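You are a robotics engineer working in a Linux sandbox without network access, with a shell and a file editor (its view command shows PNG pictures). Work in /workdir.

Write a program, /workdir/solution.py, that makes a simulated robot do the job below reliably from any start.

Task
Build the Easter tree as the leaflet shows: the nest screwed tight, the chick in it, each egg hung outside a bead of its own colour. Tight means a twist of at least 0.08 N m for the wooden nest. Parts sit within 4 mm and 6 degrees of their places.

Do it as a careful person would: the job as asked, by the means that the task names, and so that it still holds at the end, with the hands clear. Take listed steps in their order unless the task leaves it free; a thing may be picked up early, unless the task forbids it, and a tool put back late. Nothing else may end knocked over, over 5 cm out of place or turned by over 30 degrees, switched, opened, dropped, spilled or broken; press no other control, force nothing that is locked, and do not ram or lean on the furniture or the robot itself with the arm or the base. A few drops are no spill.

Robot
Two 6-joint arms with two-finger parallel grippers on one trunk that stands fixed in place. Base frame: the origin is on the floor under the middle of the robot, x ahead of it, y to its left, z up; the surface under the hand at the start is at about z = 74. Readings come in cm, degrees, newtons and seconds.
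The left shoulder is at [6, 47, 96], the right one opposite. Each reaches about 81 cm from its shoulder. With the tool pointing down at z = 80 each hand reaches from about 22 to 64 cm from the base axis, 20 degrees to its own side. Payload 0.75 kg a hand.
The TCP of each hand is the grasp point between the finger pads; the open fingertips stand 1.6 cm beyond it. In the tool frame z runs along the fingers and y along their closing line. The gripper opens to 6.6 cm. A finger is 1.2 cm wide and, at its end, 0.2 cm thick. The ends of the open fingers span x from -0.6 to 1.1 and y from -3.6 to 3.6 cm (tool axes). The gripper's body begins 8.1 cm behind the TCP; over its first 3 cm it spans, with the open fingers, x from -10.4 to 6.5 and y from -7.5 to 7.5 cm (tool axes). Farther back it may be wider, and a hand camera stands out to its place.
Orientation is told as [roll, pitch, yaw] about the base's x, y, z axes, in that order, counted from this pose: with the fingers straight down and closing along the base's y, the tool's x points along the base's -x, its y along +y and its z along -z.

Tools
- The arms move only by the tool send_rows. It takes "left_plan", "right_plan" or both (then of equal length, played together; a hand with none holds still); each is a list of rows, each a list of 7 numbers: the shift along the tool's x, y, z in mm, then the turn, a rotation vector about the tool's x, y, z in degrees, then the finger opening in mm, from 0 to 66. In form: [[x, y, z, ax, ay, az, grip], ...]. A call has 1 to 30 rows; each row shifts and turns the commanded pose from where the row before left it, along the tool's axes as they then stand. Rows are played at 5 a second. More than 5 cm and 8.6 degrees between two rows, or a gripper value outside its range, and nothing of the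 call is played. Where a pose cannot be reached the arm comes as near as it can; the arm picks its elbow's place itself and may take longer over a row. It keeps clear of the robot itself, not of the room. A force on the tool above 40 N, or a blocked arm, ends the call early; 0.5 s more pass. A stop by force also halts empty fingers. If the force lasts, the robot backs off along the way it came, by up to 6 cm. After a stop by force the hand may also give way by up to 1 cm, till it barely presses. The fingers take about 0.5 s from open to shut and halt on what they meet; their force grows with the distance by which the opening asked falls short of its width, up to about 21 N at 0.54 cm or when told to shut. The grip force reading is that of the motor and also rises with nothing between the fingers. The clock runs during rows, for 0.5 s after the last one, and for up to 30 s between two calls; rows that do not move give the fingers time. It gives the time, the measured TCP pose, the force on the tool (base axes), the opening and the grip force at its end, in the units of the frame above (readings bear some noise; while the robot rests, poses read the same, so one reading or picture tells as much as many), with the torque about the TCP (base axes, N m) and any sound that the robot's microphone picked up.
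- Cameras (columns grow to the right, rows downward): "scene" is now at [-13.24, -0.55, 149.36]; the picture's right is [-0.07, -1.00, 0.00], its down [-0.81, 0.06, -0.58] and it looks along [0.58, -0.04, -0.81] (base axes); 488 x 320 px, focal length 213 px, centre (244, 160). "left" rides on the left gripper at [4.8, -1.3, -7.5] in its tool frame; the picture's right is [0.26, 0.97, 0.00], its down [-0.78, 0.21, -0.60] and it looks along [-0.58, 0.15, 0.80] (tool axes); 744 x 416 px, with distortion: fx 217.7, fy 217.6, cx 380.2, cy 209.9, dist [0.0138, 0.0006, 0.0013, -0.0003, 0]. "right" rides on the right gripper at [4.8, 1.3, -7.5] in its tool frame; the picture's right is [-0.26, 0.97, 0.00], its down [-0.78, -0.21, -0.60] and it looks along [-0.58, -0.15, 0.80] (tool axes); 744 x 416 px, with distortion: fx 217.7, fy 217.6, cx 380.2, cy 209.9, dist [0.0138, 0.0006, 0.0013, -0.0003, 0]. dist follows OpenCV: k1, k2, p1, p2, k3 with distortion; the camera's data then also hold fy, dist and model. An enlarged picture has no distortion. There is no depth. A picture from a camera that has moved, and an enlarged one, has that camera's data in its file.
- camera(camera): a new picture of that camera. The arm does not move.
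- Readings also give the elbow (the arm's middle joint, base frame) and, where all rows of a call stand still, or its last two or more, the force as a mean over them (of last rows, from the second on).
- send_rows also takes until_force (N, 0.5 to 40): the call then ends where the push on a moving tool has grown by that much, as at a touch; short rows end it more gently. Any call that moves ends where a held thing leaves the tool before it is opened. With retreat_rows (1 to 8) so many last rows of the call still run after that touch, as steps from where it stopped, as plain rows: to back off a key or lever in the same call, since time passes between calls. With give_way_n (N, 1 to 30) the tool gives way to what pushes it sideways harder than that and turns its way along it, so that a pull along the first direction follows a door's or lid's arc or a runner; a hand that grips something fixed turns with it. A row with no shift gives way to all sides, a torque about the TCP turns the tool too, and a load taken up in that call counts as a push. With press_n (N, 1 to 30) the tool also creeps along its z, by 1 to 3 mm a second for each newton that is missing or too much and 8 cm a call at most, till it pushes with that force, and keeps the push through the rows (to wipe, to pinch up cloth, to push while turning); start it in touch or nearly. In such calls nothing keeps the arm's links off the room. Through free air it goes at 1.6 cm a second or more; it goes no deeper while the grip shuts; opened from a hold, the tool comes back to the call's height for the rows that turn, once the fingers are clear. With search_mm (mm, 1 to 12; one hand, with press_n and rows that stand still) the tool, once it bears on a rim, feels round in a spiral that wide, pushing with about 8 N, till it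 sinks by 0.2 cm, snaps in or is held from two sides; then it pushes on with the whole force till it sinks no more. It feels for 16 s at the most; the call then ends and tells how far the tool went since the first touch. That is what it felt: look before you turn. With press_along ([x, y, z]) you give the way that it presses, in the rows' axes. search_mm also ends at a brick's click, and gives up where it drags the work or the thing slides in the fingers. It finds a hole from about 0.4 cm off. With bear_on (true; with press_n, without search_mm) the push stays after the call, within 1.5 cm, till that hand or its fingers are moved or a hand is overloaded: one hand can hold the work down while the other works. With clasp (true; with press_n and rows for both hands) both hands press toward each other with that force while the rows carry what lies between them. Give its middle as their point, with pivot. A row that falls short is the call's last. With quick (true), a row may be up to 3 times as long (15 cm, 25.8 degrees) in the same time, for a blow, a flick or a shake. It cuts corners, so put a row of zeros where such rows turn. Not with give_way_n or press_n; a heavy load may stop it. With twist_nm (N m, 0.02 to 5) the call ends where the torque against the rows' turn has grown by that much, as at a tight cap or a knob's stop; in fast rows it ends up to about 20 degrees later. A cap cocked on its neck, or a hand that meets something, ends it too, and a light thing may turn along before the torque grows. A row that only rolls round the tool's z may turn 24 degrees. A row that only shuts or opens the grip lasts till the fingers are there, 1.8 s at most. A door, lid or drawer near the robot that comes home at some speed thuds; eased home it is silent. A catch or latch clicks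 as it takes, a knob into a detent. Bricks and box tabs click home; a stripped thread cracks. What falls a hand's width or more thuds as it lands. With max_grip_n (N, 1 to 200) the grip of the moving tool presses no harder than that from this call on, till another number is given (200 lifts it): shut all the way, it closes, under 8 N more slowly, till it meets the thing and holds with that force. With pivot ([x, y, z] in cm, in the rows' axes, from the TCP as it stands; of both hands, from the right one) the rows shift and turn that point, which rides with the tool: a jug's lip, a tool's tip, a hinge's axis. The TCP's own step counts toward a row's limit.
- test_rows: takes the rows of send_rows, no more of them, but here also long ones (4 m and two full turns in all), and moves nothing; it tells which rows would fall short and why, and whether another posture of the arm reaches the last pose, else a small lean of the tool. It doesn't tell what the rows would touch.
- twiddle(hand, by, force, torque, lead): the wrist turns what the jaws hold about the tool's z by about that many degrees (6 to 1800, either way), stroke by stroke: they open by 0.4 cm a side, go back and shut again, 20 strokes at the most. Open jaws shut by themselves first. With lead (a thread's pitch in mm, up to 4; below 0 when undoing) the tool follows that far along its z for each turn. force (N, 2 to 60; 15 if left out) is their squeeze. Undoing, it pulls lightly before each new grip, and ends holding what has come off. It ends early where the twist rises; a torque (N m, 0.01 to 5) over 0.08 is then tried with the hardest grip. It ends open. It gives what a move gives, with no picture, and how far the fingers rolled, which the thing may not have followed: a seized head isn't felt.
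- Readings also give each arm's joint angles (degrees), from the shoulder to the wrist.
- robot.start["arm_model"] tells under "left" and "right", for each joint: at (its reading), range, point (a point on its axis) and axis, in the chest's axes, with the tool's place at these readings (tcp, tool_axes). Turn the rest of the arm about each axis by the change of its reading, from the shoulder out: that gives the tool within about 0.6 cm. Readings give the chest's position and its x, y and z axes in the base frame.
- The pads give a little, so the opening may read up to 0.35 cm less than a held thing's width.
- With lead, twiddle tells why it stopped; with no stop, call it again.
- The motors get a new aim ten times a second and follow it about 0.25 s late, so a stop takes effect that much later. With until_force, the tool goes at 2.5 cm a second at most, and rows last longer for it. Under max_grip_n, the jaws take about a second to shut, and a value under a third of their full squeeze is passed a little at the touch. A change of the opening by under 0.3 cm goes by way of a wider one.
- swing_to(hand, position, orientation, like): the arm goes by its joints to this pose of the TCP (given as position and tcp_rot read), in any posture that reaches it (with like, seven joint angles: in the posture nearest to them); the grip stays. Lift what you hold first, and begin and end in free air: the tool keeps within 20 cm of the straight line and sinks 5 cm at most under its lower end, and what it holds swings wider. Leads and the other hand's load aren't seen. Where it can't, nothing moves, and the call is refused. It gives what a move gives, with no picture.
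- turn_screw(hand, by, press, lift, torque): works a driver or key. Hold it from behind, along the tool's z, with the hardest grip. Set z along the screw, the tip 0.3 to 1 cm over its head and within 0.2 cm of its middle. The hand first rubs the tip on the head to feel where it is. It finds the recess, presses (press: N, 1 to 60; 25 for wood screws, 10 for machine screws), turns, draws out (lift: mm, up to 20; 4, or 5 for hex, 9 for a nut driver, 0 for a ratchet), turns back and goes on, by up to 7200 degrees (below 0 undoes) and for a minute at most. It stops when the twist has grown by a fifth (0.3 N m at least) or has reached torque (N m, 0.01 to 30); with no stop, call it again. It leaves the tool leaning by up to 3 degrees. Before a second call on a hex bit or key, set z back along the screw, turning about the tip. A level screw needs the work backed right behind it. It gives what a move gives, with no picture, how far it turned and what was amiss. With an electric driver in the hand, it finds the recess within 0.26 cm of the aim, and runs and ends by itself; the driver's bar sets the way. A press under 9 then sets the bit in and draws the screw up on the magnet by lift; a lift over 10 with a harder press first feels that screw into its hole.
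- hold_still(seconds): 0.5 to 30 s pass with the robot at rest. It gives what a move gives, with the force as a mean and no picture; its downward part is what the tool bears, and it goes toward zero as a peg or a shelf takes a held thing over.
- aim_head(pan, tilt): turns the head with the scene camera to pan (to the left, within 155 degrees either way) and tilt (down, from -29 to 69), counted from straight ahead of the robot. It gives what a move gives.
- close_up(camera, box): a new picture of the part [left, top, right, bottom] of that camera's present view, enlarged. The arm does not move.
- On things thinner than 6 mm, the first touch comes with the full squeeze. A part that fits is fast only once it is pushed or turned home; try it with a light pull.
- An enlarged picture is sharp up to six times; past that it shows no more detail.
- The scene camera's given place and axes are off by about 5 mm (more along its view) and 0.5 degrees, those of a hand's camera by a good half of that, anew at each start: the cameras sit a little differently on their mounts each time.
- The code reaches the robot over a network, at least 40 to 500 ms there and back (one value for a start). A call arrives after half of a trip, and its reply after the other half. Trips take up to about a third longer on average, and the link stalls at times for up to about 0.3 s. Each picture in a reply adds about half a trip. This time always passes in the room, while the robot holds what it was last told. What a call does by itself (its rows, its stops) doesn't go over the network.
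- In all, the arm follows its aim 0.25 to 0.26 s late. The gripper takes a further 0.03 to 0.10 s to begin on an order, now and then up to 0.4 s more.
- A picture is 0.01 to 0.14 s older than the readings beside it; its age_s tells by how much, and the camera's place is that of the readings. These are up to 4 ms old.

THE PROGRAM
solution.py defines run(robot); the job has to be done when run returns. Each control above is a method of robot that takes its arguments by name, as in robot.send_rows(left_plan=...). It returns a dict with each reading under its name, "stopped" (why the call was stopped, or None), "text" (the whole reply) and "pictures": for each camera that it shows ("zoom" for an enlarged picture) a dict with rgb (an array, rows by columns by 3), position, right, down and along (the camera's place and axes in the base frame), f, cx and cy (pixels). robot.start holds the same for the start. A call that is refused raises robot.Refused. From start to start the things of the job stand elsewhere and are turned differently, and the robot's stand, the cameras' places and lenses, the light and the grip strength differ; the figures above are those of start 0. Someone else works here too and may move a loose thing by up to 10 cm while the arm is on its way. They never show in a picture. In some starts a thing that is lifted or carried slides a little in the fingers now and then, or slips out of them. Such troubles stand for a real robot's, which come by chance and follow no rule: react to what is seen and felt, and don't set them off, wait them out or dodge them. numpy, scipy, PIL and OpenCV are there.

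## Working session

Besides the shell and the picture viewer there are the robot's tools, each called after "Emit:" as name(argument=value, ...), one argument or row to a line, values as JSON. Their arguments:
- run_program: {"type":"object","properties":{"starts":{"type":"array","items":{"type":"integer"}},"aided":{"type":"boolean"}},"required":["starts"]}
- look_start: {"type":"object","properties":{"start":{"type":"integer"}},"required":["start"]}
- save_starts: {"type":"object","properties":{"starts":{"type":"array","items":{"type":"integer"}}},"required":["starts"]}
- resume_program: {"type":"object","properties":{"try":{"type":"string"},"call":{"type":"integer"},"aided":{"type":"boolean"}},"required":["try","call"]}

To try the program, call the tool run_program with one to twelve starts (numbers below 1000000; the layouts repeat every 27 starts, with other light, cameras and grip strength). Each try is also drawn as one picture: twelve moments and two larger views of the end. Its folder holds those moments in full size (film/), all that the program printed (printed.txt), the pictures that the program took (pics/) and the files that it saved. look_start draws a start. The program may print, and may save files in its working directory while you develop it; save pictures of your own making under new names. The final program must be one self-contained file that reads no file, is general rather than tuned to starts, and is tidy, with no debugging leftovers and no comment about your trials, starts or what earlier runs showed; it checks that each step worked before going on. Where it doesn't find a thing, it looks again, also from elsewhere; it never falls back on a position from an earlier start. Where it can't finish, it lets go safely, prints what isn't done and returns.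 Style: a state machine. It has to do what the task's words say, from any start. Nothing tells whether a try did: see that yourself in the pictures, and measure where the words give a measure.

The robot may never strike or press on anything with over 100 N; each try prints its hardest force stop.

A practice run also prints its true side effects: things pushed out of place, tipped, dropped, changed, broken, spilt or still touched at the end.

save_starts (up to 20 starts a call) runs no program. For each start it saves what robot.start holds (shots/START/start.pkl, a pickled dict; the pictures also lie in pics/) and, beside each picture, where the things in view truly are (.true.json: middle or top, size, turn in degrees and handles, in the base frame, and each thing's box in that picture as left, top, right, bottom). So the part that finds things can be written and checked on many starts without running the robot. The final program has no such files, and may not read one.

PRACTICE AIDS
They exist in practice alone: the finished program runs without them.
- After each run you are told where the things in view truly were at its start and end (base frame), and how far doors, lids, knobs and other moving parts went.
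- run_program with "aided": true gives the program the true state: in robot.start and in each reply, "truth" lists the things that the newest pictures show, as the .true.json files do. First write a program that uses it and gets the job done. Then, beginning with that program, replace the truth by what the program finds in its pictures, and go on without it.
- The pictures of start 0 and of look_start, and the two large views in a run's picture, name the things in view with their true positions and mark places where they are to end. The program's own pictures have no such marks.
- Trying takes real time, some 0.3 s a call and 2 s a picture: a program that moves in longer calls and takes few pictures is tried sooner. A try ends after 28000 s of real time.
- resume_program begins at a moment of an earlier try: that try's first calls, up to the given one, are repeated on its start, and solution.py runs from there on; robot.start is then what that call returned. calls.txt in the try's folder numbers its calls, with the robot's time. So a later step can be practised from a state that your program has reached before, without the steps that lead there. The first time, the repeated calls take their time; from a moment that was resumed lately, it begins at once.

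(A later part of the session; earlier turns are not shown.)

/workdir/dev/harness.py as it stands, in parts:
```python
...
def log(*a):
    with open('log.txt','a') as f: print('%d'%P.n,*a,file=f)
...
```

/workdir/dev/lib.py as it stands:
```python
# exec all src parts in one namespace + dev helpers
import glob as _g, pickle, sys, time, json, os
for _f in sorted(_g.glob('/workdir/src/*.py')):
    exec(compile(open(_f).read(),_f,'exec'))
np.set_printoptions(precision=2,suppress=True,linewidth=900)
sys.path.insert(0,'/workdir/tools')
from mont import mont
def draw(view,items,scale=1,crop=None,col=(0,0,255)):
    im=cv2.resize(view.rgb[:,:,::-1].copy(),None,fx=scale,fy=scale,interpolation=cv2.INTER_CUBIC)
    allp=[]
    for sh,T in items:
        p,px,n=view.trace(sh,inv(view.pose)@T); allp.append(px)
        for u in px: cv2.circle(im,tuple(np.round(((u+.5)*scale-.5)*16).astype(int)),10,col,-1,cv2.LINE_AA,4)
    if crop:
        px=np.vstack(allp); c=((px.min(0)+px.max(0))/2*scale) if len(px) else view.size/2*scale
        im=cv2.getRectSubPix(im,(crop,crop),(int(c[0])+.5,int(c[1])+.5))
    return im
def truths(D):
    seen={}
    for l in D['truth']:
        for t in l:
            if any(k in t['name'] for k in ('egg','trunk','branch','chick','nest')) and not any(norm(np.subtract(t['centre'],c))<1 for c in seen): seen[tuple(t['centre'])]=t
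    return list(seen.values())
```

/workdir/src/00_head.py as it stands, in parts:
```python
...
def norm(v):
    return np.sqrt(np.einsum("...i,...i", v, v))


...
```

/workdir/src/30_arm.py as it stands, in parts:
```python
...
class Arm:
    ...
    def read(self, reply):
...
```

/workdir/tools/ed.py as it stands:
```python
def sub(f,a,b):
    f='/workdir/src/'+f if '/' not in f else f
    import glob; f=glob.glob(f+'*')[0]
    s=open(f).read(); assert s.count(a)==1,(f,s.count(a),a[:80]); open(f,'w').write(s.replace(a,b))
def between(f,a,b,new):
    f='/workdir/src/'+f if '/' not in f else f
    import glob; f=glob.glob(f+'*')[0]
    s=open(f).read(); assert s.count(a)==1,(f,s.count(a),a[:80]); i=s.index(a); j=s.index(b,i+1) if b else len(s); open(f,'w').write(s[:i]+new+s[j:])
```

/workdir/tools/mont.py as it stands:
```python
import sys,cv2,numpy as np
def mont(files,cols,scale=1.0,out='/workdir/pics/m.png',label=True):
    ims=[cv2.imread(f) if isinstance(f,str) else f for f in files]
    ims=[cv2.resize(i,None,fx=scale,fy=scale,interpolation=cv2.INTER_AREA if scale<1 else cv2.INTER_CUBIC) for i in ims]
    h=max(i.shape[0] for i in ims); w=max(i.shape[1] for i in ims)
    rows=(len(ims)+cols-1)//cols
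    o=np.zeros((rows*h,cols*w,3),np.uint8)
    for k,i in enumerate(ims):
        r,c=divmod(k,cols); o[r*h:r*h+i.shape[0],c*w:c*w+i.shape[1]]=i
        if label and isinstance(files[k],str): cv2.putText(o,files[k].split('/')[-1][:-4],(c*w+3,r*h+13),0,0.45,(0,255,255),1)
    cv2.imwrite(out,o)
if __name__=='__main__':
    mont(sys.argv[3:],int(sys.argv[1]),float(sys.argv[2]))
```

```bash
cd /workdir && cat src/65_scene.py; sed -n 1,290p src/70_job.py
```

```text
# ---------------------------------------------------------------- where everything is


class Scene:
    """What the robot knows of the desk, the tree and the loose parts, and how it looks at them."""

    def __init__(self, robot):
        self.robot = robot
        robot.aim_head(pan=-5, tilt=52)
        self.head = View(robot.camera(camera="scene")["pictures"]["scene"])
        view = panorama(robot, self.head, grid((22, 80), (-78, 50), (TABLE, TABLE + 6)))
        self.tree, self.loose = Tree(), [Part(kind) for kind in LEAFLET_STEPS]
        self.desk = Desk(view, self.tree.base)
        self.head.pose = view.pose

    def known(self, *but):
        return [part for part in self.tree.parts + self.loose if part.pose is not None and part not in but]

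    def lying_about(self, kind=None):
        return [part for part in self.loose if part.pose is not None and kind in (None, part.kind)]

    def missing(self):
        return sorted((part for part in self.loose if part.pose is None), key=lambda part: part.kind.colour == "wood")

    def obstacles(self, *but):
        return Obstacles(self.desk, self.known(*but))

    def view_of(self, part, view):
        """A view without what stands between its camera and a part."""
        eye = view.pose[:3, 3]
        return view.behind([other for other in self.known(part, self.tree.base)
                            if part is self.tree.base or norm(other.heart - eye) < norm(part.heart - eye)])

    def survey(self):
        view = panorama(self.robot, self.head, apply(self.desk.pose, grid((-21, 32), (-58, 54), (0, 6))))
        self.track_tree(view)
        for part in self.tree.parts[len(self.tree.stack):]:
            if self.has_gone(part, view):
                self.tree.parts.remove(part)
                self.loose.append(Part(part.kind))
        for part in self.lying_about():
            if self.has_gone(part, view):
                part.pose = None
        self.desk.find([view], self.missing(), self.known())

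    def has_gone(self, part, view):
        """Whether a picture shows that a part is not where it was."""
        free, cover = self.view_of(part, view), view.silhouette([part])
        if not cover.any() or free.hidden[cover].mean() > 0.5:
            return False
        share = view.coloured(part.kind.colour)[cover & ~free.hidden].mean()
        if part in self.tree.parts:
            return share < 0.15
        seen = self.desk.refine([free], Part(part.kind, part.pose), thorough=False)
        return (self.desk.in_work_area(part.heart[None], view.pose[:3, 3])[0] and
                (share < 0.33 or seen.support < 0.4 or norm(seen.heart - part.heart) > 0.6))

    def look_at_tree(self, arm):
        points = apply(self.tree.base.pose, grid((-12, 12), (-12, 12), (0, 24)))
        self.track_tree(close_up(self.robot, "scene", self.head, points).behind(arm.body(), 4))

    def track_tree(self, view):
        tree, base = self.tree, Part(FOOT, self.tree.base.pose)
        if base.pose is None or self.desk.refine([self.view_of(tree.base, view)], base, 0.8, False).support < 0.35:
            base.pose = None
            self.desk.find([view], [base], [])
            if base.pose is None:
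                raise Setback("the base is not in view")
        if tree.base.pose is None:
            tree.base.pose = base.pose
        moved = offset(tree.base.pose, base.pose)[:2]
        tree.place(tree.swayed(np.r_[moved, 0, 0, 0]))
        tree.straighten()
        views = {part: self.view_of(part, view) for part in tree.stack}
        for part in tree.branches + [tree.spigot] * (norm(moved) > 1):
            most = part.kind.period / 2 if norm(moved) > 1 else 22
            part.pose = part.pose @ turn(0, 0, max(
                np.arange(-most, most), key=lambda yaw: views[part].slide(
                    part.shape, part.pose @ turn(0, 0, yaw), np.zeros((1, 3)), 3)[0] - 0.08 * abs(yaw) / most))

        def scene(x):
            poses = tree.swayed(x, tree.branches)
            return [(free, part.shape, inv(view.pose) @ poses[part]) for part, free in views.items()]

        fit = Fit(scene, [0.3, 0.3, 0.5, 0.01, 0.01] + [0.05, 0.05, 2] * len(tree.branches), 0.4)
        tree.place(tree.swayed(fit.x, tree.branches))

    def orient(self, arm, doubt=1.0, covers=()):
        """Finds the true pose of a hand from the fixed things that its camera shows."""
        base, desk, tool = self.tree.base, self.desk, arm.tool
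        view = arm.picture().behind([*self.known(base), *covers])
        marks = [(view.behind([base, desk.racks]), desk.mat), (view, desk.racks), (view, base)]

        def scene(x):
            camera = inv(nudged(tool, x) @ arm.mount)
            return [(free, mark.shape, camera @ mark.pose) for free, mark in marks]

        spread = np.repeat([0.25 * doubt ** 0.5, 0.4 * doubt ** 0.85], 3)
        fit = Fit.best(scene, spread, 0.8 * doubt ** 0.4, 0.7 if doubt == 1 else 0.9)
        if fit.support > 0.58 and fit.count > 50:
            arm.calibrate(nudged(tool, fit.x), fit.information)
            return True
        return False

    def locate(self, arm, part, point, reach, thorough=False):
        """Where a hand's camera, enlarged on a point of a resting part, sees that part."""
        points = apply(part.pose, part.shape.skin)
        view = self.view_of(part, arm.picture(points[norm(points - apply(part.pose, point)) < 8], 1.5))
        seen = self.desk.refine([view], Part(part.kind, part.pose), reach, False, 0.2)
        if thorough and seen.support < 0.6:
            self.desk.refine([view], seen, reach, True, 0.2)
        if part.kind is FOOT:
            seen.pose = slid(part.pose, offset(part.pose, seen.pose)[[0, 1, 5]])
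        spun = rotvec(inv(part.pose) @ seen.pose)[2]
        seen.pose = seen.pose @ turn(0, 0, -spun if part.kind is BOWL else wrap(spun, part.kind.period) - spun)
        return seen

    def spots(self, part, shun=()):
        """Free places to set a part down: near it, where both arms reach, and near the right arm."""
        desk, kind = self.desk, part.kind
        things = [*self.known(part), *shun, desk.racks, desk.leaflet]
        taken = cKDTree(np.vstack([apply(thing.pose, thing.shape.skin)[:, :2] for thing in things]))
        points = apply(desk.pose, grid(np.arange(-13, 14, 2), np.arange(-35, 36, 2), [0]))
        room = np.minimum(taken.query(points[:, :2])[0], 8)
        chosen = []
        for anchor in (part.heart[:2], (38, 0), (38, -30)):
            order = np.argsort(0.3 * norm(points[:, :2] - anchor) - room)
            chosen += list(thinned(points[order][room[order] > 3.4], 4.5)[:3])
        rests = [kind.resting(kind.rests[0], yaw) for yaw in range(0, 1 if kind is BOWL else kind.period, 30)]
        if tilt_of(part.pose) > 60:
            lying = shift(*-part.heart) @ part.pose
            lying = raised(lying, -apply(lying, kind.shape.skin)[:, 2].min())
            rests += [turn(0, 0, yaw) @ lying for yaw in range(0, 360, 30)]
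        poses = [shift(*point) @ rest for point in thinned(np.array(chosen), 3) for rest in rests]
        return [Station(pose, cost=norm(pose[:3, 3] - part.heart) / 150) for pose in poses
                if taken.query(apply(pose, kind.balls[:, :3])[:, :2])[0].min() > 2
                and desk.beyond_mat(apply(pose, kind.balls[:, :3])).max() < 0]


# ---------------------------------------------------------------- the job

TIGHT, WRIST_FRICTION, STROKE = 0.08, 0.035, 150
PATIENCE = 24


class Job:
    """The state machine: each state is a method that returns the next one."""

    def __init__(self, robot):
        self.robot = robot
        self.arms = self.right, self.left = Arm(robot, "right"), Arm(robot, "left")
        self.scene = self.tree = None
        self.arm, self.part, self.grasp, self.station = self.right, None, None, None
        self.held = None  # the part's pose in the tool frame
        self.efforts = self.setbacks = self.strokes = 0
        self.bearing = 0.0

    def step(self, state):
        try:
            return state()
        except (Setback, self.robot.Refused) as trouble:
            print("Setback:", trouble)
            self.efforts, self.setbacks = self.efforts + 1, self.setbacks + 1
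            return self.recover if self.efforts < PATIENCE + 4 else self.finish

    def prepare(self):
        for arm in self.arms:
            arm.follow([arm.rest], 4)
            arm.calibrate_camera()
        self.scene = Scene(self.robot)
        self.tree = self.scene.tree
        return self.survey

    def survey(self):
        for arm in self.arms:
            self.park(arm)
        self.scene.survey()
        if any(arm.sights < 3 for arm in self.arms):
            return self.calibrate
        return self.choose if self.tree.to_do else self.finish

    def calibrate(self):
        """Each arm looks at the mat from several sides to learn its errors."""
        obstacles = self.scene.obstacles()
        for arm in self.arms:
            middle = apply(self.scene.desk.pose, (0, -14 if arm is self.right else 22, 0))
            bearing = heading(middle - arm.shoulder) + 3 * self.setbacks
            for swing, reach, height, skew, pitch in ((0, 40, 24, 0, 0), (-18, 46, 17, 40, 30), (10, 50, 24, -45, 45),
                                                      (8, 48, 15, 50, -10), (-5, 55, 17, 45, 55), (0, 36, 16, -50, 0)):
                point = np.r_[(arm.shoulder + reach * level(bearing + swing))[:2], MAT_TOP + height]
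                q = arm.joints_for(Grasp(point, 0, bearing + swing + skew + 90, -pitch, 0).tool)
                if arm.room(q) > 0 and obstacles.arm_gap(arm, q[None], arm.opening)[0] > 2.4:
                    self.travel(arm, q)
                    self.scene.orient(arm, 1 + 12 / (1 + arm.sights) ** 2)
            if arm.sights < 3:
                raise Setback(f"the {arm.side} camera does not show the mat")
        return self.choose

    def recover(self):
        """After a setback: puts down what is still in the fingers, then looks at everything anew."""
        arm, part = self.arm, self.part
        if self.scene is None:
            return self.prepare
        if self.held is not None and arm.width > 0.5:
            part.pose = arm.tool @ self.held
            self.back_out()
            self.weigh_up()
            self.station = self.cheapest(self.scene.spots(part)) or Station(part.origin)
            self.go(arm, self.station.way[0] @ inv(self.held))
            return self.set_down
        if self.held is not None:
            arm.grip(self.grasp.opening)
            self.held = part.pose = None
        return self.survey

    def back_out(self):
        """Takes a held part out of the tree the way it went in."""
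        if norm(self.miss()[:3]) < norm(offset(self.station.pose, self.station.way[0])[:3]) - 0.5:
            self.arm.glide(*(pose @ inv(self.held) for pose in self.station.way[::-1]), pace=0.4, touching=True)

    def finish(self):
        with contextlib.suppress(Setback, self.robot.Refused):
            if self.held is not None:
                drop = apply(self.arm.tool @ self.held, self.part.shape.skin)[:, 2].min() - MAT_TOP
                self.arm.follow(self.arm.line(self.arm.tool, raised(self.arm.tool, -drop)), 0.4,
                                touching=True, until_force=10)
                self.let_go()
            for arm in self.arms if self.scene else ():
                self.park(arm)
        to_do = self.tree.to_do if self.tree else LEAFLET_STEPS
        print("Not done: " + ", ".join(kind.name for kind in to_do) if to_do else "The Easter tree is built.")

    # ------------------------------------------------ moving through the air

    def travel(self, arm, q):
        self.park(self.left if arm is self.right else self.right)
        if self.held is None:
            way = self.scene.obstacles().route(arm, q)
        else:
            balls = self.part.kind.balls
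            way = self.scene.obstacles(self.part).route(arm, q, np.c_[apply(self.held, balls[:, :3]), balls[:, 3]])
        arm.follow(way, 3.5)
        arm.slack = np.eye(4)

    def go(self, arm, tool):
        self.travel(arm, arm.joints_for(arm.slack @ tool))

    def park(self, arm):
        if np.abs(arm.q - arm.rest).max() > 5:
            arm.follow(self.scene.obstacles().route(arm, arm.rest), 4)
            arm.slack = np.eye(4)

    # ------------------------------------------------ choosing the next move

    def choose(self):
        self.efforts += 1
        if self.efforts > PATIENCE:
            return self.finish
        if len(self.tree.parts) == 1 and self.site_cost(self.tree.base.pose) > 1.0:
            return self.choose_site
        parts = sorted(self.scene.lying_about(self.tree.to_do[0]),
                       key=lambda part: (part is not self.part, norm(part.heart - self.right.shoulder)))
        for part in parts:
            if self.adopt(part, self.move_for(part, self.tree.stations(self.liking))):
                return self.approach
        return self.make_room if parts else self.search

    def liking(self, arm, grasp, tool):
        """What a grasp costs at the tree, where both cameras should see the joint."""
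        kind = self.tree.to_do[0]
        if arm is not self.right:
            return np.inf
        if kind is BOWL:
            return 0 if norm(grasp.tool[:2, 3]) < 0.25 and tilt_of(tool) > 174 else np.inf
        hiding = max(0.0, 1 - angle_between(tool[:3, 2], tool[:3, 3] - self.scene.head.pose[:3, 3]) / 45)
        if isinstance(kind, Egg):
            return 0.5 * hiding
        lean = np.degrees(np.arcsin(-tool[2, 0]))
        return 1.5 * hiding + abs(lean - (45 if isinstance(kind, Trunk) else 20)) / 40

    def move_for(self, part, goals, ignored=()):
        """The first move that takes a part toward a goal. A grasp at hand is liked; after setbacks others get a turn."""
        random = np.random.default_rng(self.setbacks)

        def liking(arm, _, tool):
            return min(norm(tool[:3, :3] - arm.tool[:3, :3]).sum() + norm(tool[:3, 3] - arm.tool[:3, 3]) / 30,
                       0.8) + 0.25 * min(self.setbacks, 4) * random.random()

        return next_move(self.arms, part.kind.grasps, Station(part.pose, liking=liking),
                         [] if part.kind is FOOT else self.scene.spots(part), goals, self.scene.obstacles(part, *ignored))

    def adopt(self, part, move):
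        if move:
            self.part, (self.arm, self.grasp, self.station) = part, move
        return bool(move)

    def make_room(self):
        """Finds the loose parts that keep the hand from the next one or from its place, and moves one away."""
        scene, kind = self.scene, self.tree.to_do[0]
        for part in scene.lying_about(kind):
            goals = self.tree.stations(self.liking)
            ends = np.array([part.heart] + [goal.pose[:3, 3] for goal in goals])
            blocking = sorted((other for other in scene.lying_about() if other is not part),
                              key=lambda other: norm(ends - other.heart).min())[:6]
            if self.move_for(part, goals, blocking):
                for other in blocking[::-1]:
                    if self.move_for(part, goals, [one for one in blocking if one is not other]):
                        blocking.remove(other)
                for other in blocking:
                    shun = [Thing(BASE, shift(*point)) for point in (other.heart, *thinned(ends, 3))]
                    if self.adopt(other, self.move_for(other, scene.spots(other, shun))):
                        return self.approach
        for part in scene.lying_about(kind):
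            part.pose = None
        return self.search

    def search(self):
        """Looks for the next part with the hands' cameras, from above the mat and round it."""
        scene, kind = self.scene, self.tree.to_do[0]
        places = apply(scene.desk.pose, grid((-12, 2, 16), np.arange(-48, 49, 16), [0]))
        likely = next(part.origin for part in scene.missing() if part.kind is kind)
        for place in places[np.argsort(norm(places - (self.tree.base.pose if likely is None else likely)[:3, 3]))]:
            arm = self.right if place[1] < 0 else self.left
            q = self.lookout(arm, place + np.random.default_rng(self.efforts).uniform(-3, 3, 3))
            if q is not None:
                self.travel(arm, q)
                arm.grip(6.6)
                scene.orient(arm)
                view = panorama(self.robot, arm.camera(), place + grid((-14, 14), (-14, 14), [0]), arm.side, 420)
                scene.desk.find([view.behind(arm.body()[:1], 5)], scene.missing(), scene.known(),
                                lambda spots: norm(spots - place) < 17)
                if scene.lying_about(kind):
                    return self.choose
        for part in scene.loose:
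            if part.kind.colour == kind.colour:
                part.pose = None
        scene.desk.mirages.clear()
        raise Setback(f"the {kind.name} is nowhere in view")

    def lookout(self, arm, place):
        """Joint angles at which a hand's camera looks down on a place, as steeply as the arm can."""
        bearing, obstacles = heading(place - arm.shoulder), self.scene.obstacles()
        for slant, swing, away in itertools.product((0, 15, 30, 45), (0, -30, 30, -60, 60), (30, 36)):
            along = apply(turn(*-slant * level(bearing + swing + 90)), -UP)
            tools = [frame(place - away * along, along, level(down)) @ inv(arm.mount) for down in range(5, 360, 30)]
            q = arm.joints_for(np.array(tools))
            q = q[(arm.room(q) > 3) & (obstacles.arm_gap(arm, q, 6.6) > 2.4)]
            if len(q):
                return q[norm(q - arm.q).argmin()]
        return None

    def site_cost(self, pose):
        """How unhandy a place of the base is: the right hand has to stand upright over the nest
        and get at every branch, which it does best if none points straight away from it."""
        way = pose[:2, 3] - self.right.shoulder[:2]
        skew = abs(wrap(heading(pose[:3, 0]) - heading(way), 180))
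        return max(0, norm(way) - 48.5) ** 2 / 6 + (skew - 51) ** 2 / 70

    def choose_site(self):
        scene, base, desk = self.scene, self.tree.base, self.scene.desk
        if self.site_cost(base.pose @ turn(0, 0, 90)) <= 1.0:
            base.pose = base.pose @ turn(0, 0, 90)
            return self.choose
        others = scene.lying_about()
        skins = [cKDTree(apply(part.pose, part.shape.skin)[:, :2]) for part in others]
        sites = []
        for step in grid(np.arange(-16, 8), np.arange(-16, 10), [0]):
            pose = min((shift(*step) @ base.pose @ turn(0, 0, yaw) for yaw in range(-45, 135, 3)),
                       key=lambda T: self.site_cost(T) + abs(wrap(heading(T[:3, 0]) - heading(base.pose[:3, 0]), 90)) / 100)
            track = np.linspace(base.pose[:3, 3], pose[:3, 3], 6)[1:]
            if self.site_cost(pose) < 0.6 and desk.beside_racks(track).min() > 8 and desk.beyond_mat(track).max() < -7.5:
                blocking = [part for part, skin in zip(others, skins) if skin.query(track[:, :2])[0].min() < 7.8]
                sites.append((self.site_cost(pose) + norm(step) / 8 + 2 * len(blocking), pose, track, blocking))
        for _, pose, track, blocking in sorted(sites, key=lambda site: site[0])[:12]:
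            shun = [Thing(BASE, shift(*point)) for point in track]
            if any(self.adopt(part, self.move_for(part, scene.spots(part, shun))) for part in blocking):
                return self.approach
            way = offset(base.pose, pose)
            site = Station(slid(base.pose, (*way[:2], wrap(way[5], 90))), action="slide")
            if not blocking and self.adopt(base, self.move_for(base, [site])):
                return self.approach
        raise Setback("there is no way to draw the base near")

    # ------------------------------------------------ picking up and putting down

    def approach(self):
        arm, part, grasp = self.arm, self.part, self.grasp
        arm.opening = grasp.opening
        self.go(arm, part.pose @ grasp.tool @ shift(0, 0, -BACK_OFF))
        self.scene.orient(arm, covers=[part])
        seen = self.scene.locate(arm, part, grasp.point, 0.7, thorough=True)
        part.origin = part.pose
        if seen.support < 0.4:
            if part is not self.tree.base:
                self.scene.desk.mirages.append(copy.copy(part))
                part.pose = None
            raise Setback(f"the {part.kind.name} is not where it was seen")
        change = offset(part.pose @ grasp.tool, seen.pose @ grasp.tool)
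        part.pose = seen.pose
        return self.take if norm(change[:3]) < 0.8 and norm(change[3:]) < 9 else self.choose

    def take(self):
        arm, part, grasp = self.arm, self.part, self.grasp
        arm.glide(part.pose @ grasp.tool @ shift(0, 0, -5), part.pose @ grasp.tool @ shift(0, 0, -2.5), wait=1)
        seen = self.scene.locate(arm, part, grasp.point, 0.4)
        if seen.support < 0.3:
            arm.glide(arm.tool @ shift(0, 0, -4))
            raise Setback(f"the {part.kind.name} has moved")
        part.pose = part.origin = seen.pose
        arm.settle(part.pose @ grasp.tool, within=0.15)
        arm.grip(0)
        if abs(arm.width + 0.1 - grasp.width) > 0.45:
            self.let_go()
            raise Setback(f"the fingers missed the {part.kind.name}")
        if part is self.tree.base:
            return self.slide
        self.held = inv(arm.tool) @ part.pose
        self.held[1, 3] -= apply(self.held, grasp.point)[1]
        arm.glide(raised(arm.tool, LIFT), pace=1.2)
        return self.carry

    def slide(self):
        """Draws the base over the mat by its peg."""
        arm, base = self.arm, self.tree.base
        hold = inv(base.pose) @ arm.tool
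        for _ in range(2):
            arm.glide(self.station.pose @ hold, pace=0.7, wait=2, touching=True)
        base.pose = arm.tool @ inv(hold)
        self.tree.straighten()
```

```bash
cd /workdir && sed -n 291,560p src/70_job.py; cat dev/harness.py dev/offline.py; cat tools/sm tools/lg
```

```text
        self.let_go()
        return self.survey

    def let_go(self):
        arm = self.arm
        arm.relax()
        arm.grip(self.grasp.opening)
        self.held = None
        arm.glide(arm.tool @ shift(0, 0, -BACK_OFF), pace=1.5)

    def weigh_up(self):
        """Finds how the part sits in the fingers."""
        arm, part, point = self.arm, self.part, shift(*self.grasp.point)
        if arm.width < 0.5:
            raise Setback(f"the {part.kind.name} has slipped out")
        points = apply(self.held, part.shape.skin)
        view = arm.picture(apply(arm.tool, points[norm(points) < 9]), 1.0)

        def held(x):
            return nudged(self.held @ point, x) @ inv(point)

        for spread in ([0.3, 0.06, 0.3, 4, 8, 4], [0.6, 0.1, 0.6, 8, 20, 8]):
            fit = Fit.best(lambda x: [(view, part.shape, inv(arm.mount) @ held(x))], spread, 0.4, 0.6)
            self.held = held(fit.x) if fit.support > 0.3 else self.held
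            if fit.support > 0.55:
                break
        part.pose = arm.tool @ self.held

    def cheapest(self, stations):
        """The best of some stations for the part as it sits in the fingers, if the arm gets to any."""
        grasp, obstacles = copy.copy(self.grasp), self.scene.obstacles(self.part)
        grasp.tool = inv(self.held)
        for station in stations:
            station.reckon([self.arm], [grasp], self.scene.desk)
            station.check([self.arm], [grasp], obstacles)
        return min((station for station in stations if np.isfinite(station.costs[0, 0])),
                   key=lambda station: station.costs[0, 0], default=None)

    def carry(self):
        """Takes the part to the start of its way in; if it has slid in the fingers, to a station that suits."""
        arm = self.arm
        for _ in range(4):
            self.weigh_up()
            point = shift(*self.grasp.point)
            slip = offset(inv(self.grasp.tool) @ point, self.held @ point)
            if norm(slip[:3]) > 0.45 or norm(slip[3:]) > 7:
                goals = [self.station] if self.station.action == "set_down" else self.tree.stations(self.liking)
                self.station = (self.cheapest(goals) or self.cheapest(self.scene.spots(self.part))
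                                or Station(self.part.origin))
            way = offset(self.part.pose, self.station.way[0])
            if norm(way[:3]) < 1.2 and norm(way[3:]) < 8:
                return getattr(self, self.station.action)
            self.go(arm, self.station.way[0] @ inv(self.held))
        raise Setback(f"the {self.part.kind.name} does not keep still in the fingers")

    def set_down(self):
        arm = self.arm
        self.part.pose = arm.tool @ self.held
        self.scene.orient(arm)
        arm.glide(self.over_station(1.2))
        self.weigh_up()
        arm.glide(self.over_station(0.6), self.over_station(-0.25), pace=0.3, wait=1, touching=True)
        self.part.pose = self.station.pose
        self.let_go()
        return self.survey

    # ------------------------------------------------ joining

    def gauge(self, doubt=1.0):
        """Finds with both cameras how the part, held or let go, stands to the tree; tells how well it shows."""
        arm, part, tree = self.arm, self.part, self.tree
        tool, point, marks = arm.tool, shift(*self.grasp.point), tree.landmarks()
        if self.held is not None:
            if arm.width < 0.5:
                raise Setback(f"the {part.kind.name} has slipped out")
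            part.pose = tool @ self.held
        held, things = inv(tool) @ part.pose, (part, tree.base, *marks)
        points = np.vstack([apply(thing.pose, thing.shape.skin) for thing in things])
        near = points[np.minimum(norm(points - apply(self.station.pose, part.kind.heart)), norm(points - part.heart)) < 5.5]
        hand = arm.picture(near, 0.7)
        head = close_up(self.robot, "scene", self.scene.head, near).behind(arm.body(), 4)
        sights = [(k, view.behind([other for other in (part, *tree.parts) if other.heart[2] > thing.heart[2]]), thing)
                  for k, view in enumerate((hand, head)) for thing in things]

        def poses(x):
            found = tree.swayed(x[12:], marks)
            found[arm] = nudged(tool, x[:6])
            found[part] = found[arm] @ nudged(held @ point, x[6:12]) @ inv(point)
            return found

        def scene(x):
            found = poses(x)
            cameras = inv(found[arm] @ arm.mount), inv(head.pose)
            return [(view, thing.shape, cameras[k] @ found[thing]) for k, view, thing in sights]

        spread = [0.2, 0.2, 0.2, 0.4, 0.4, 0.4, 0.12, 0.06, 0.12, 2, 3, 2, 0.15, 0.15, 1.0, 0.6, 0.6]
        fit = Fit.best(scene, doubt * np.array(spread + [0.08, 0.08, 2] * len(marks)), 0.5 * doubt, 0.6)
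        found = poses(fit.x)
        arm.pin(found[arm])
        tree.place(found)
        part.pose = found[part]
        if self.held is not None:
            self.held = inv(arm.tool) @ part.pose
        return max(share for share, (_, _, thing) in zip(fit.shares, sights) if thing is part)

    def miss(self):
        """The nudge from the part's station to where the part is."""
        return offset(self.station.pose, self.part.pose if self.held is None else self.arm.tool @ self.held)

    def over_station(self, height, aside=(0, 0, 0)):
        """The tool's pose that has the held part so high above its station."""
        return raised(slid(self.station.pose, aside), height) @ inv(self.held)

    def seat(self):
        """Leads the part's hole onto the peg; where it lands on the peg, lifts it and aims anew."""
        arm, mouth = self.arm, self.tree.mouth()
        self.gauge()
        for attempt in range(14):
            aside = 0.04 * max(attempt - 2, 0) ** 0.5 * level(137.5 * attempt)
            arm.glide(self.over_station(mouth + 0.5, aside), pace=0.6, wait=1, touching=True)
            self.gauge(0.5)
            arm.settle(self.over_station(mouth + 0.15, aside), self.held[:3, 3], 0.07)
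            log('   before', self.miss())
            arm.glide(self.over_station(mouth - 0.7, aside), pace=0.2, wait=1, touching=True)
            self.gauge(0.7)
            log('   attempt', attempt, self.miss())
            if self.miss()[2] < mouth - 0.4:
                return self.push_home
        raise Setback(f"the {self.part.kind.name} does not go onto the peg")

    def push_home(self):
        for _ in range(6):
            self.arm.glide(self.over_station(max(self.miss()[2] - 1.3, -0.3)), pace=0.3, wait=1, touching=True)
            self.gauge(0.7)
            log('   push', self.miss(), self.arm.force)
            if self.miss()[2] < 0.17:
                break
        self.let_go()
        return self.inspect

    def screw(self):
        """Sets the nest on the stud with the wrist wound back."""
        arm = self.arm
        arm.roll(-STROKE)
        self.held = self.held @ turn(0, 0, -self.miss()[5])
        self.scene.look_at_tree(arm)
        self.bearing = heading(self.tree.branches[0].pose[:3, 0])
        self.gauge()
        for _ in range(8):
            arm.glide(self.over_station(1.3), pace=0.6, wait=1, touching=True)
            self.gauge(0.5)
            arm.settle(self.over_station(0.9), self.held[:3, 3], 0.07)
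            arm.glide(self.over_station(0.3), pace=0.2, wait=1, touching=True)
            self.gauge(0.7)
            log('   attempt', self.miss())
            if norm(self.miss()[:2]) < 0.15 and self.miss()[2] < 0.8:
                self.strokes = 0
                return self.wind
        raise Setback("the nest does not go onto the stud")

    def wind(self):
        """One stroke of the wrist and, unless the twist has risen, a new grip."""
        arm = self.arm
        self.strokes += 1
        if self.strokes > 25:
            raise Setback("the nest does not go down its thread")
        arm.grip(0, 10)
        if arm.roll(STROKE, 6, twist_nm=0.06)["stopped"] and arm.width > 3.8:
            return self.tighten
        return self.regrip

    def regrip(self):
        arm = self.arm
        arm.grip(self.grasp.opening)
        self.held = None
        arm.roll(-STROKE)
        self.gauge(0.7)
        log('   regrip', self.miss(), apply(inv(arm.tool), self.part.pose[:3, 3]))
        arm.settle(frame(apply(self.part.pose, self.grasp.tool[:3, 3]), -UP, arm.tool[:3, 1]), within=0.1)
        arm.relax()
        return self.wind

    def tighten(self):
        """Turns on in small steps till the twist is well above the one asked for."""
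        arm = self.arm
        arm.grip(0)
        while arm.q[5] < STROKE + 15:
            before = arm.twist
            arm.roll(arm.aim[5] + 2, 1)
            log('   twist', arm.q[5], arm.twist, arm.aim[5] - arm.q[5])
            if (before + arm.twist) / 2 > WRIST_FRICTION + 1.7 * TIGHT:
                return self.untwist
        return self.regrip

    def untwist(self):
        """Tightening has taken up the play of all the pegs; turns the stack back to the middle of it."""
        arm, top = self.arm, self.tree.branches[-1]
        for most in (10, 7, 4):
            self.scene.look_at_tree(arm)
            twisted = wrap(self.bearing - heading(top.pose[:3, 0]), 90)
            log('   twisted', twisted, arm.twist, [wrap(heading(p.pose[:3, 0]), 90).round(1).item() for p in self.tree.branches])
            if twisted < 1.5 or arm.twist < -WRIST_FRICTION - TIGHT / 2:
                break
            arm.roll(arm.q[5] - min(twisted, most), 1)
        self.let_go()
        return self.inspect

    def nestle(self):
        """Lowers the chick into the nest."""
        arm = self.arm
        self.gauge()
        for _ in range(6):
            arm.glide(self.over_station(1.4), pace=0.6, wait=1, touching=True)
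            self.gauge(0.7)
            arm.settle(self.over_station(0.7), self.held[:3, 3], 0.08)
            arm.glide(self.over_station(-0.15), pace=0.2, wait=1, touching=True)
            self.gauge(0.7)
            log('   attempt', self.miss())
            if norm(self.miss()[:3]) < 0.25:
                break
        self.let_go()
        return self.inspect

    def hang(self):
        """Leads the egg's ring over the tip of the branch and down to the bead."""
        arm, station = self.arm, self.station
        self.gauge()
        for k, pose in enumerate(station.way):
            arm.settle(station.way[k] @ inv(self.held), apply(self.held, RING_HEIGHT * UP), 0.15)
            self.gauge(0.7)
            log('   way', apply(self.part.pose, RING_HEIGHT * UP) - apply(station.way[k], RING_HEIGHT * UP), offset(station.way[k], self.part.pose)[3:])
        arm.glide(self.over_station(0), self.over_station(-0.45), pace=0.4, wait=1, touching=True)
        self.gauge(0.7)
        log('   hung', self.miss())
        self.let_go()
        self.part.pose = self.tree.hanging(self.part)
        self.station = Station(self.part.pose, anchor=station.anchor)
        return self.inspect

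    def inspect(self):
        """Checks that the part has stayed in its place without the fingers."""
        part = self.part
        for doubt in (1.0, 2.0):
            seen, miss = self.gauge(doubt), self.miss()
            log('   inspect', round(seen, 2), miss)
            if isinstance(part.kind, Egg):
                anchor = self.station.anchor
                out, aside, up = np.abs(apply(inv(anchor.pose) @ part.pose, RING_HEIGHT * UP))
                placed = -3.0 < out - anchor.kind.half < -1.2 and max(aside, up) < 0.65
            else:
                placed = norm(miss[:3]) < 0.35 and tilt_of(part.pose) < 5
            if placed and seen > 0.35:
                self.scene.loose.remove(part)
                self.tree.parts.append(part)
                self.tree.straighten()
                self.efforts = self.setbacks = 0
                return self.choose if self.tree.to_do else self.survey
            self.robot.hold_still(seconds=2)
        if seen <= 0.35:
            part.pose = None
        raise Setback(f"the {part.kind.name} does not sit in its place")


def run(robot):
    job = Job(robot)
    state = job.prepare
    while state:
        state = job.step(state)
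# dev wrapper: counts calls, checkpoints the job at each state, logs, saves overlays of fits
import lib, sys, time, pickle, os, json, traceback, numpy as np, cv2
from lib import *
class Proxy:
    def __init__(s,r,n=0): s.r=r; s.n=n; s.start=r.start; s.Refused=r.Refused; s.t=0; s.last=None
    def __getattr__(s,k):
        f=getattr(s.r,k)
        def g(**a):
            rep=f(**a); s.n+=1; s.t=rep.get('t',s.t); s.last=rep
            if k not in('close_up','camera'):
                extra=[l for l in rep['text'].split('\n') if not l.startswith(('t:','left_','right_','chest','head pan','truth','stopped')) and 'joints allow' not in l]
                if rep['stopped'] or ''.join(extra): log('   <',k,{x:y for x,y in a.items() if 'plan' not in x},rep['stopped'],'|'.join(extra)[:400])
            return rep
        return g
P=None; DUMP=False
def log(*a):
    with open('log.txt','a') as f: print('%d'%P.n,*a,file=f)
lib.log=log
def shared():
    d={k:v for k,v in vars(lib).items() if isinstance(v,(Kind,Shape))}
    for c in BRANCHES: d['B'+c]=BRANCHES[c]; d['E'+c]=EGGS[c]
    for k,v in list(d.items()):
        if isinstance(v,Kind): d[k+'.s']=v.shape
    return d
def light(v): return dict(rgb=v.rgb,f=v.f,cx=v.centre[0]+.5,cy=v.centre[1]+.5,position=v.pose[:3,3],along=v.pose[:3,2],down=v.pose[:3,1])
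def dump(o,f):
    ids={id(v):k for k,v in shared().items()}
    class Pk(pickle.Pickler):
        def persistent_id(s,x): return 'robot' if isinstance(x,Proxy) else ids.get(id(x))
        def reducer_override(s,x):
            if isinstance(x,View): d=light(x); d['rgb']=cv2.imencode('.jpg',x.rgb,[1,97])[1]; return unlight,(d,np.packbits(x.hidden))
            return NotImplemented
    with open(f,'wb') as h: Pk(h).dump(o)
def unlight(d,h):
    d['rgb']=cv2.imdecode(d['rgb'],1); v=View(d); v.hidden=np.unpackbits(h)[:v.hidden.size].reshape(v.hidden.shape)>0; return v
def load(f,robot=None):
    d=shared(); d['robot']=robot
    class U(pickle.Unpickler):
        def persistent_load(s,k): return d[k]
    return U(open(f,'rb')).load()
def overlay(items,name):
    ims={}
    for v,sh,T in items:
        im=ims.setdefault(id(v.rgb),v.rgb[:,:,::-1].copy())
        for u in v.trace(sh,T)[1]: cv2.circle(im,tuple(np.round(u*16).astype(int)),12,(0,0,255),-1,cv2.LINE_AA,4)
    os.makedirs('ov',exist_ok=True); DUMP and dump(items,'ov/%04d_%s.pkl'%(P.n,name)); H=max(i.shape[0] for i in ims.values())
    cv2.imwrite('ov/%04d_%s.jpg'%(P.n,name),np.hstack([np.pad(i,((0,H-i.shape[0]),(0,0),(0,0))) for i in ims.values()]))
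def patch():
    best=Fit.best.__func__
    def b(cls,scene,*a,**k):
        f=best(cls,scene,*a,**k); who=sys._getframe(1).f_code.co_name
        log('   fit',who,'sup %.2f n %d'%(f.support,f.count),np.round(f.shares,1) if len(f.shares)>1 else '',f.x); overlay(scene(f.x),who); return f
    Fit.best=classmethod(b)
    ref=Desk.refine
    def r(s,views,part,*a,**k):
        p0=part.pose; o=ref(s,views,part,*a,**k); who=sys._getframe(1).f_code.co_name
        if who=='locate' or who=='track' and (o.support<.4 or norm(offset(p0,o.pose)[:3])>.5):
            log('   fit',who,o.kind.name,'sup %.2f'%o.support,offset(p0,o.pose))
            if who=='locate': overlay([(v,o.shape,inv(v.pose)@o.pose) for v in views],who)
        return o
    Desk.refine=r
    fi=Desk.find
    def f(s,views,missing,*a,**k):
        fi(s,views,missing,*a,**k)
        if missing:
            log('   find','; '.join(p.kind.name+(' NONE' if p.pose is None else ' %s t%d m%.0f'%(np.round(p.heart[:2]),tilt_of(p.pose),p.merit)) for p in missing))
            it=[(v,p.shape,inv(v.pose)@p.pose) for p in missing+[s.mat] if p.pose is not None for v in views]; overlay(it,'find')
    Desk.find=f
def run(robot,resume=None,state=None,until=None,extra=None):
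    global P
    P=Proxy(robot); patch()
    if resume:
        P.n=int(resume.split('/')[-1][:4]); import glob
        job,name=load(sorted(glob.glob('/workdir/runs/'+resume.replace('/','/ck/')+'*'))[-1],P); name=state or name
        for a in job.arms:
            if a.side+'_position' in robot.start: a.read(robot.start)
    else: job,name=Job(P),'prepare'
    os.makedirs('ck',exist_ok=True)
    if extra: return extra(job,P)
    st=getattr(job,name); k=0
    while st:
        k+=1; dump((job,st.__name__),'ck/%04d_%03d_%s'%(P.n,k,st.__name__))
        info=''
        if st.__name__=='approach':
            T=job.station.pose@job.grasp.tool; T0=job.part.pose@job.grasp.tool
            info='%s %s at %s t%d w%.1f p%d tool h%d t%d -> %s %s t%d tool h%d t%d'%(job.arm.side,job.part.kind.name,np.round(job.part.heart[:2]),tilt_of(job.part.pose),job.grasp.width,job.grasp.pitch,heading(T0[:3,2]),180-tilt_of(T0),job.station.action,np.round(job.station.pose[:2,3]),tilt_of(job.station.pose),heading(T[:3,2]),180-tilt_of(T))
        log('%s t=%.0f cpu=%.0f'%(st.__name__.upper(),P.t,time.process_time()),info)
        if until and until(job,st.__name__): break
        try: st=job.step(st) if hasattr(job,'step') else st()
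        except Exception: log(traceback.format_exc()); print(traceback.format_exc()[-600:]); break
    log('END built',len(job.tree.parts)-1)
lib.print=lambda *a:(log('!!',*a))
# run states offline from a checkpoint until the first robot call
import sys,os; sys.path.insert(0,'/workdir/dev')
import harness,glob
from harness import *
def ck(name):
    f=sorted(glob.glob('/workdir/runs/'+name.replace('/','/ck/')+'*'))
    f=[x for x in f if os.path.getsize(x)>0]
    for x in f[::-1]:
        try: return load(x)
        except Exception as e: pass
#!/usr/bin/env python3
# one-paragraph summary per run
import sys,glob,re
for d in sorted(glob.glob('/workdir/runs/'+sys.argv[1]+'*'),key=lambda d:int(d.split('start')[-1])):
    L=open(d+'/log.txt').read().split('\n'); T=[l for l in L if ' t=' in l][-1]
    n=lambda k:sum(k in l for l in L)
    print(d.split('/')[-1],[l for l in L if 'END' in l],re.search(r't=\d+ cpu=\d+',T)[0],'appr',n('APPROACH'),'down',n('SET_DOWN'),'att',n(' attempt '),'search',n('SEARCH'),'room',n('MAKE_ROOM'))
    ev=[l for l in L if '!!' in l and 'is built' not in l or '   <' in l and 'torque grew' not in l and 'out of reach' not in l or 'Error' in l]
    m=int(sys.argv[2]) if len(sys.argv)>2 else 6
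    for l in ev[:m]+ev[m:][-1:]: print('     ',l.replace('Setback: ','').replace('; the commanded pose is now the measured one','').replace('send_rows ','')[:130])
#!/bin/bash
# short log of runs matching $1, from call $2 on
for d in /workdir/runs/$1*; do echo "== ${d##*/}"; awk -v n=${2:-0} '($1+0>=n)||($1+0==0&&s){s=1;print}' $d/log.txt | grep -v "fit \|find\|^[0-9]* TAKE\|CARRY\|CHOOSE\|aim_head\|PREPARE\|INSPECT\|PUSH_HOME\| before\|SEAT\|WIND\|REGRIP" | cut -c1-${3:-170}; done
```

```bash
cd /workdir && rm -f .gitignore && cat > tools/bk <<'E'
#!/bin/bash
mkdir -p /workdir/bak && cp -r /workdir/src /workdir/bak/$(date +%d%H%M)_$1
E
chmod +x tools/bk && python3 - <<'E'
import sys; sys.path.insert(0,'tools')
from ed import *
sub('65', "for part in tree.branches + [tree.spigot] * (norm(moved) > 1):", "for part in tree.branches + ([tree.spigot] if norm(moved) > 1 else []):")
E
cat solution.py dev/lib.py; cat src/*.py > /tmp/all.py; python3 -m pyflakes /tmp/all.py 2>&1 | grep -v "'log'" | head; ls runs | tail -5; tools/bk refactor; du -sh runs; df -h . | tail -1
```

```text
import os; os.environ['OMP_NUM_THREADS']='1'
import sys; sys.path.insert(0,'/workdir/dev')
import harness
harness.DUMP=True
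def run(robot): harness.run(robot)
# exec all src parts in one namespace + dev helpers
import glob as _g, pickle, sys, time, json, os
for _f in sorted(_g.glob('/workdir/src/*.py')):
    exec(compile(open(_f).read(),_f,'exec'))
np.set_printoptions(precision=2,suppress=True,linewidth=900)
sys.path.insert(0,'/workdir/tools')
from mont import mont
def draw(view,items,scale=1,crop=None,col=(0,0,255)):
    im=cv2.resize(view.rgb[:,:,::-1].copy(),None,fx=scale,fy=scale,interpolation=cv2.INTER_CUBIC)
    allp=[]
    for sh,T in items:
        p,px,n=view.trace(sh,inv(view.pose)@T); allp.append(px)
        for u in px: cv2.circle(im,tuple(np.round(((u+.5)*scale-.5)*16).astype(int)),10,col,-1,cv2.LINE_AA,4)
    if crop:
        px=np.vstack(allp); c=((px.min(0)+px.max(0))/2*scale) if len(px) else view.size/2*scale
        im=cv2.getRectSubPix(im,(crop,crop),(int(c[0])+.5,int(c[1])+.5))
    return im
def truths(D):
    seen={}
    for l in D['truth']:
        for t in l:
            if any(k in t['name'] for k in ('egg','trunk','branch','chick','nest')) and not any(norm(np.subtract(t['centre'],c))<1 for c in seen): seen[tuple(t['centre'])]=t
    return list(seen.values())
python3.13: No module named pyflakes
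023_start0
024_start0
025_start0
026_start1
026_start3
1.5G	runs
/dev/vda        252G  3.1G   79G   4% /
```

```bash
cd /workdir && cat > tools/lint <<'E'
#!/usr/bin/env python3
# undefined globals / unknown attributes / unused definitions / long lines
import ast,glob,builtins,symtable,re,sys
import numpy as np,cv2,itertools,functools
from scipy.spatial import cKDTree
from scipy.spatial.transform import Rotation
src=''.join(open(f).read() for f in sorted(glob.glob('/workdir/src/*.py')))
top=symtable.symtable(src,'all','exec'); G={s.get_name() for s in top.get_symbols() if s.is_assigned() or s.is_imported() or s.is_namespace()}
def walk(t):
    for s in t.get_symbols():
        if s.is_global() and s.is_referenced() and s.get_name() not in G|{'log'} and not hasattr(builtins,s.get_name()): print('undefined',s.get_name(),'in',t.get_name())
    for c in t.get_children(): walk(c)
walk(top)
T=ast.parse(src)
stored={n.attr for n in ast.walk(T) if isinstance(n,ast.Attribute) and isinstance(n.ctx,ast.Store)}|{n.name for n in ast.walk(T) if isinstance(n,ast.FunctionDef)}|{t.id for c in ast.walk(T) if isinstance(c,ast.ClassDef) for n in c.body if isinstance(n,ast.Assign) for t in ast.walk(n) if isinstance(t,ast.Name)}
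lib=set().union(*(dir(o) for o in (np,np.linalg,np.zeros(1),np.random,np.random.Generator,cv2,itertools,functools,cKDTree,Rotation,list,dict,set,str)))|set('send_rows close_up camera aim_head hold_still Refused start suppress'.split())
for n in ast.walk(T):
    if isinstance(n,ast.Attribute) and n.attr not in stored|lib: print('unknown attr',n.attr)
for k in sorted(G|stored):
    if len(re.findall(r'\b%s\b'%k,src))<2 and k not in('run','__init__'): print('unused',k)
for l in src.split('\n'):
    if len(l)>120 and 'log(' not in l and '-l' in sys.argv: print('long',l.strip()[:60])
E
chmod +x tools/lint; tools/lint; sed -i "s/who=='track'/who=='has_gone'/" dev/harness.py; rm -rf runs/00* runs/01*; cat > solution.py <<'E'
import os; os.environ['OMP_NUM_THREADS']='1'
import sys; sys.path.insert(0,'/workdir/dev')
import harness
harness.DUMP=True
def run(robot): harness.run(robot)
E
```

```text
unused camera_error
```

Emit:
run_program(
  starts=[1],
)

```text
start 1: the program ran to its end; ended at 1824 s after 1165 calls; force stops 10, the hardest at 50 N; side effects: et egga on the floor; picture: runs/027_start1/film.png
truly, at the start (base frame, cm): long trunk piece middle [42.4, 8.5, 79.2], turned -19.0 degrees; longest branch middle [27.7, -2.0, 75.7], turned -90.0 degrees; hanging egg middle [32.1, -14.6, 77.7], turned -92.0 degrees; short trunk piece middle [48.5, 9.6, 77.7], turned -177.0 degrees; long branch middle [27.7, -32.0, 75.7], turned -90.0 degrees; hanging egg middle [47.6, -45.4, 77.7], turned 140.0 degrees; hanging egg middle [30.7, -47.7, 77.7], turned -53.0 degrees; short trunk piece middle [43.5, -1.8, 77.7], turned -5.0 degrees; short branch middle [34.0, -2.0, 75.7], turned -90.0 degrees; hanging egg middle [50.2, -61.0, 77.1], turned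 9.0 degrees; hanging egg middle [39.4, -52.4, 77.7], turned 167.0 degrees; studded trunk piece middle [33.4, 17.7, 77.3], turned -88.0 degrees; shortest branch middle [34.0, -32.0, 75.7], turned -90.0 degrees; hanging egg middle [59.2, -60.1, 77.1], turned 8.0 degrees; hanging egg middle [58.4, -51.1, 77.1], turned -130.0 degrees; wooden chick middle [55.5, 18.1, 76.8], turned 166.0 degrees
truly, at the end (base frame, cm): long trunk piece middle [45.2, -18.0, 81.4], turned 72.0 degrees; longest branch middle [45.2, -18.0, 84.4], turned -20.0 degrees; hanging egg middle [34.2, -13.9, 81.3], turned -108.0 degrees; hanging egg middle [56.1, -22.1, 81.3], turned 69.0 degrees; short trunk piece middle [45.2, -18.0, 92.2], turned -108.0 degrees; long branch middle [45.2, -18.0, 89.0], turned 72.0 degrees; hanging egg middle [10.5, -50.6, 1.4], turned -39.0 degrees; hanging egg middle [42.2, -27.0, 85.9], turned 141.0 degrees; short trunk piece middle [45.2, -18.0, 87.6], turned 70.0 degrees; short branch middle [45.2, -18.0, 93.5], turned -17.0 degrees; hanging egg middle [50.2, -61.0, 77.1], turned 9.0 degrees; hanging egg middle [39.3, -52.6, 77.7], turned 166.0 degrees; studded trunk piece middle [45.2, -18.0, 96.4], turned -107.0 degrees; shortest branch middle [45.2, -18.0, 98.1], turned 73.0 degrees; hanging egg middle [59.2, -60.1, 77.1], turned 8.0 degrees; hanging egg middle [58.4, -51.1, 77.1], turned -130.0 degrees
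```

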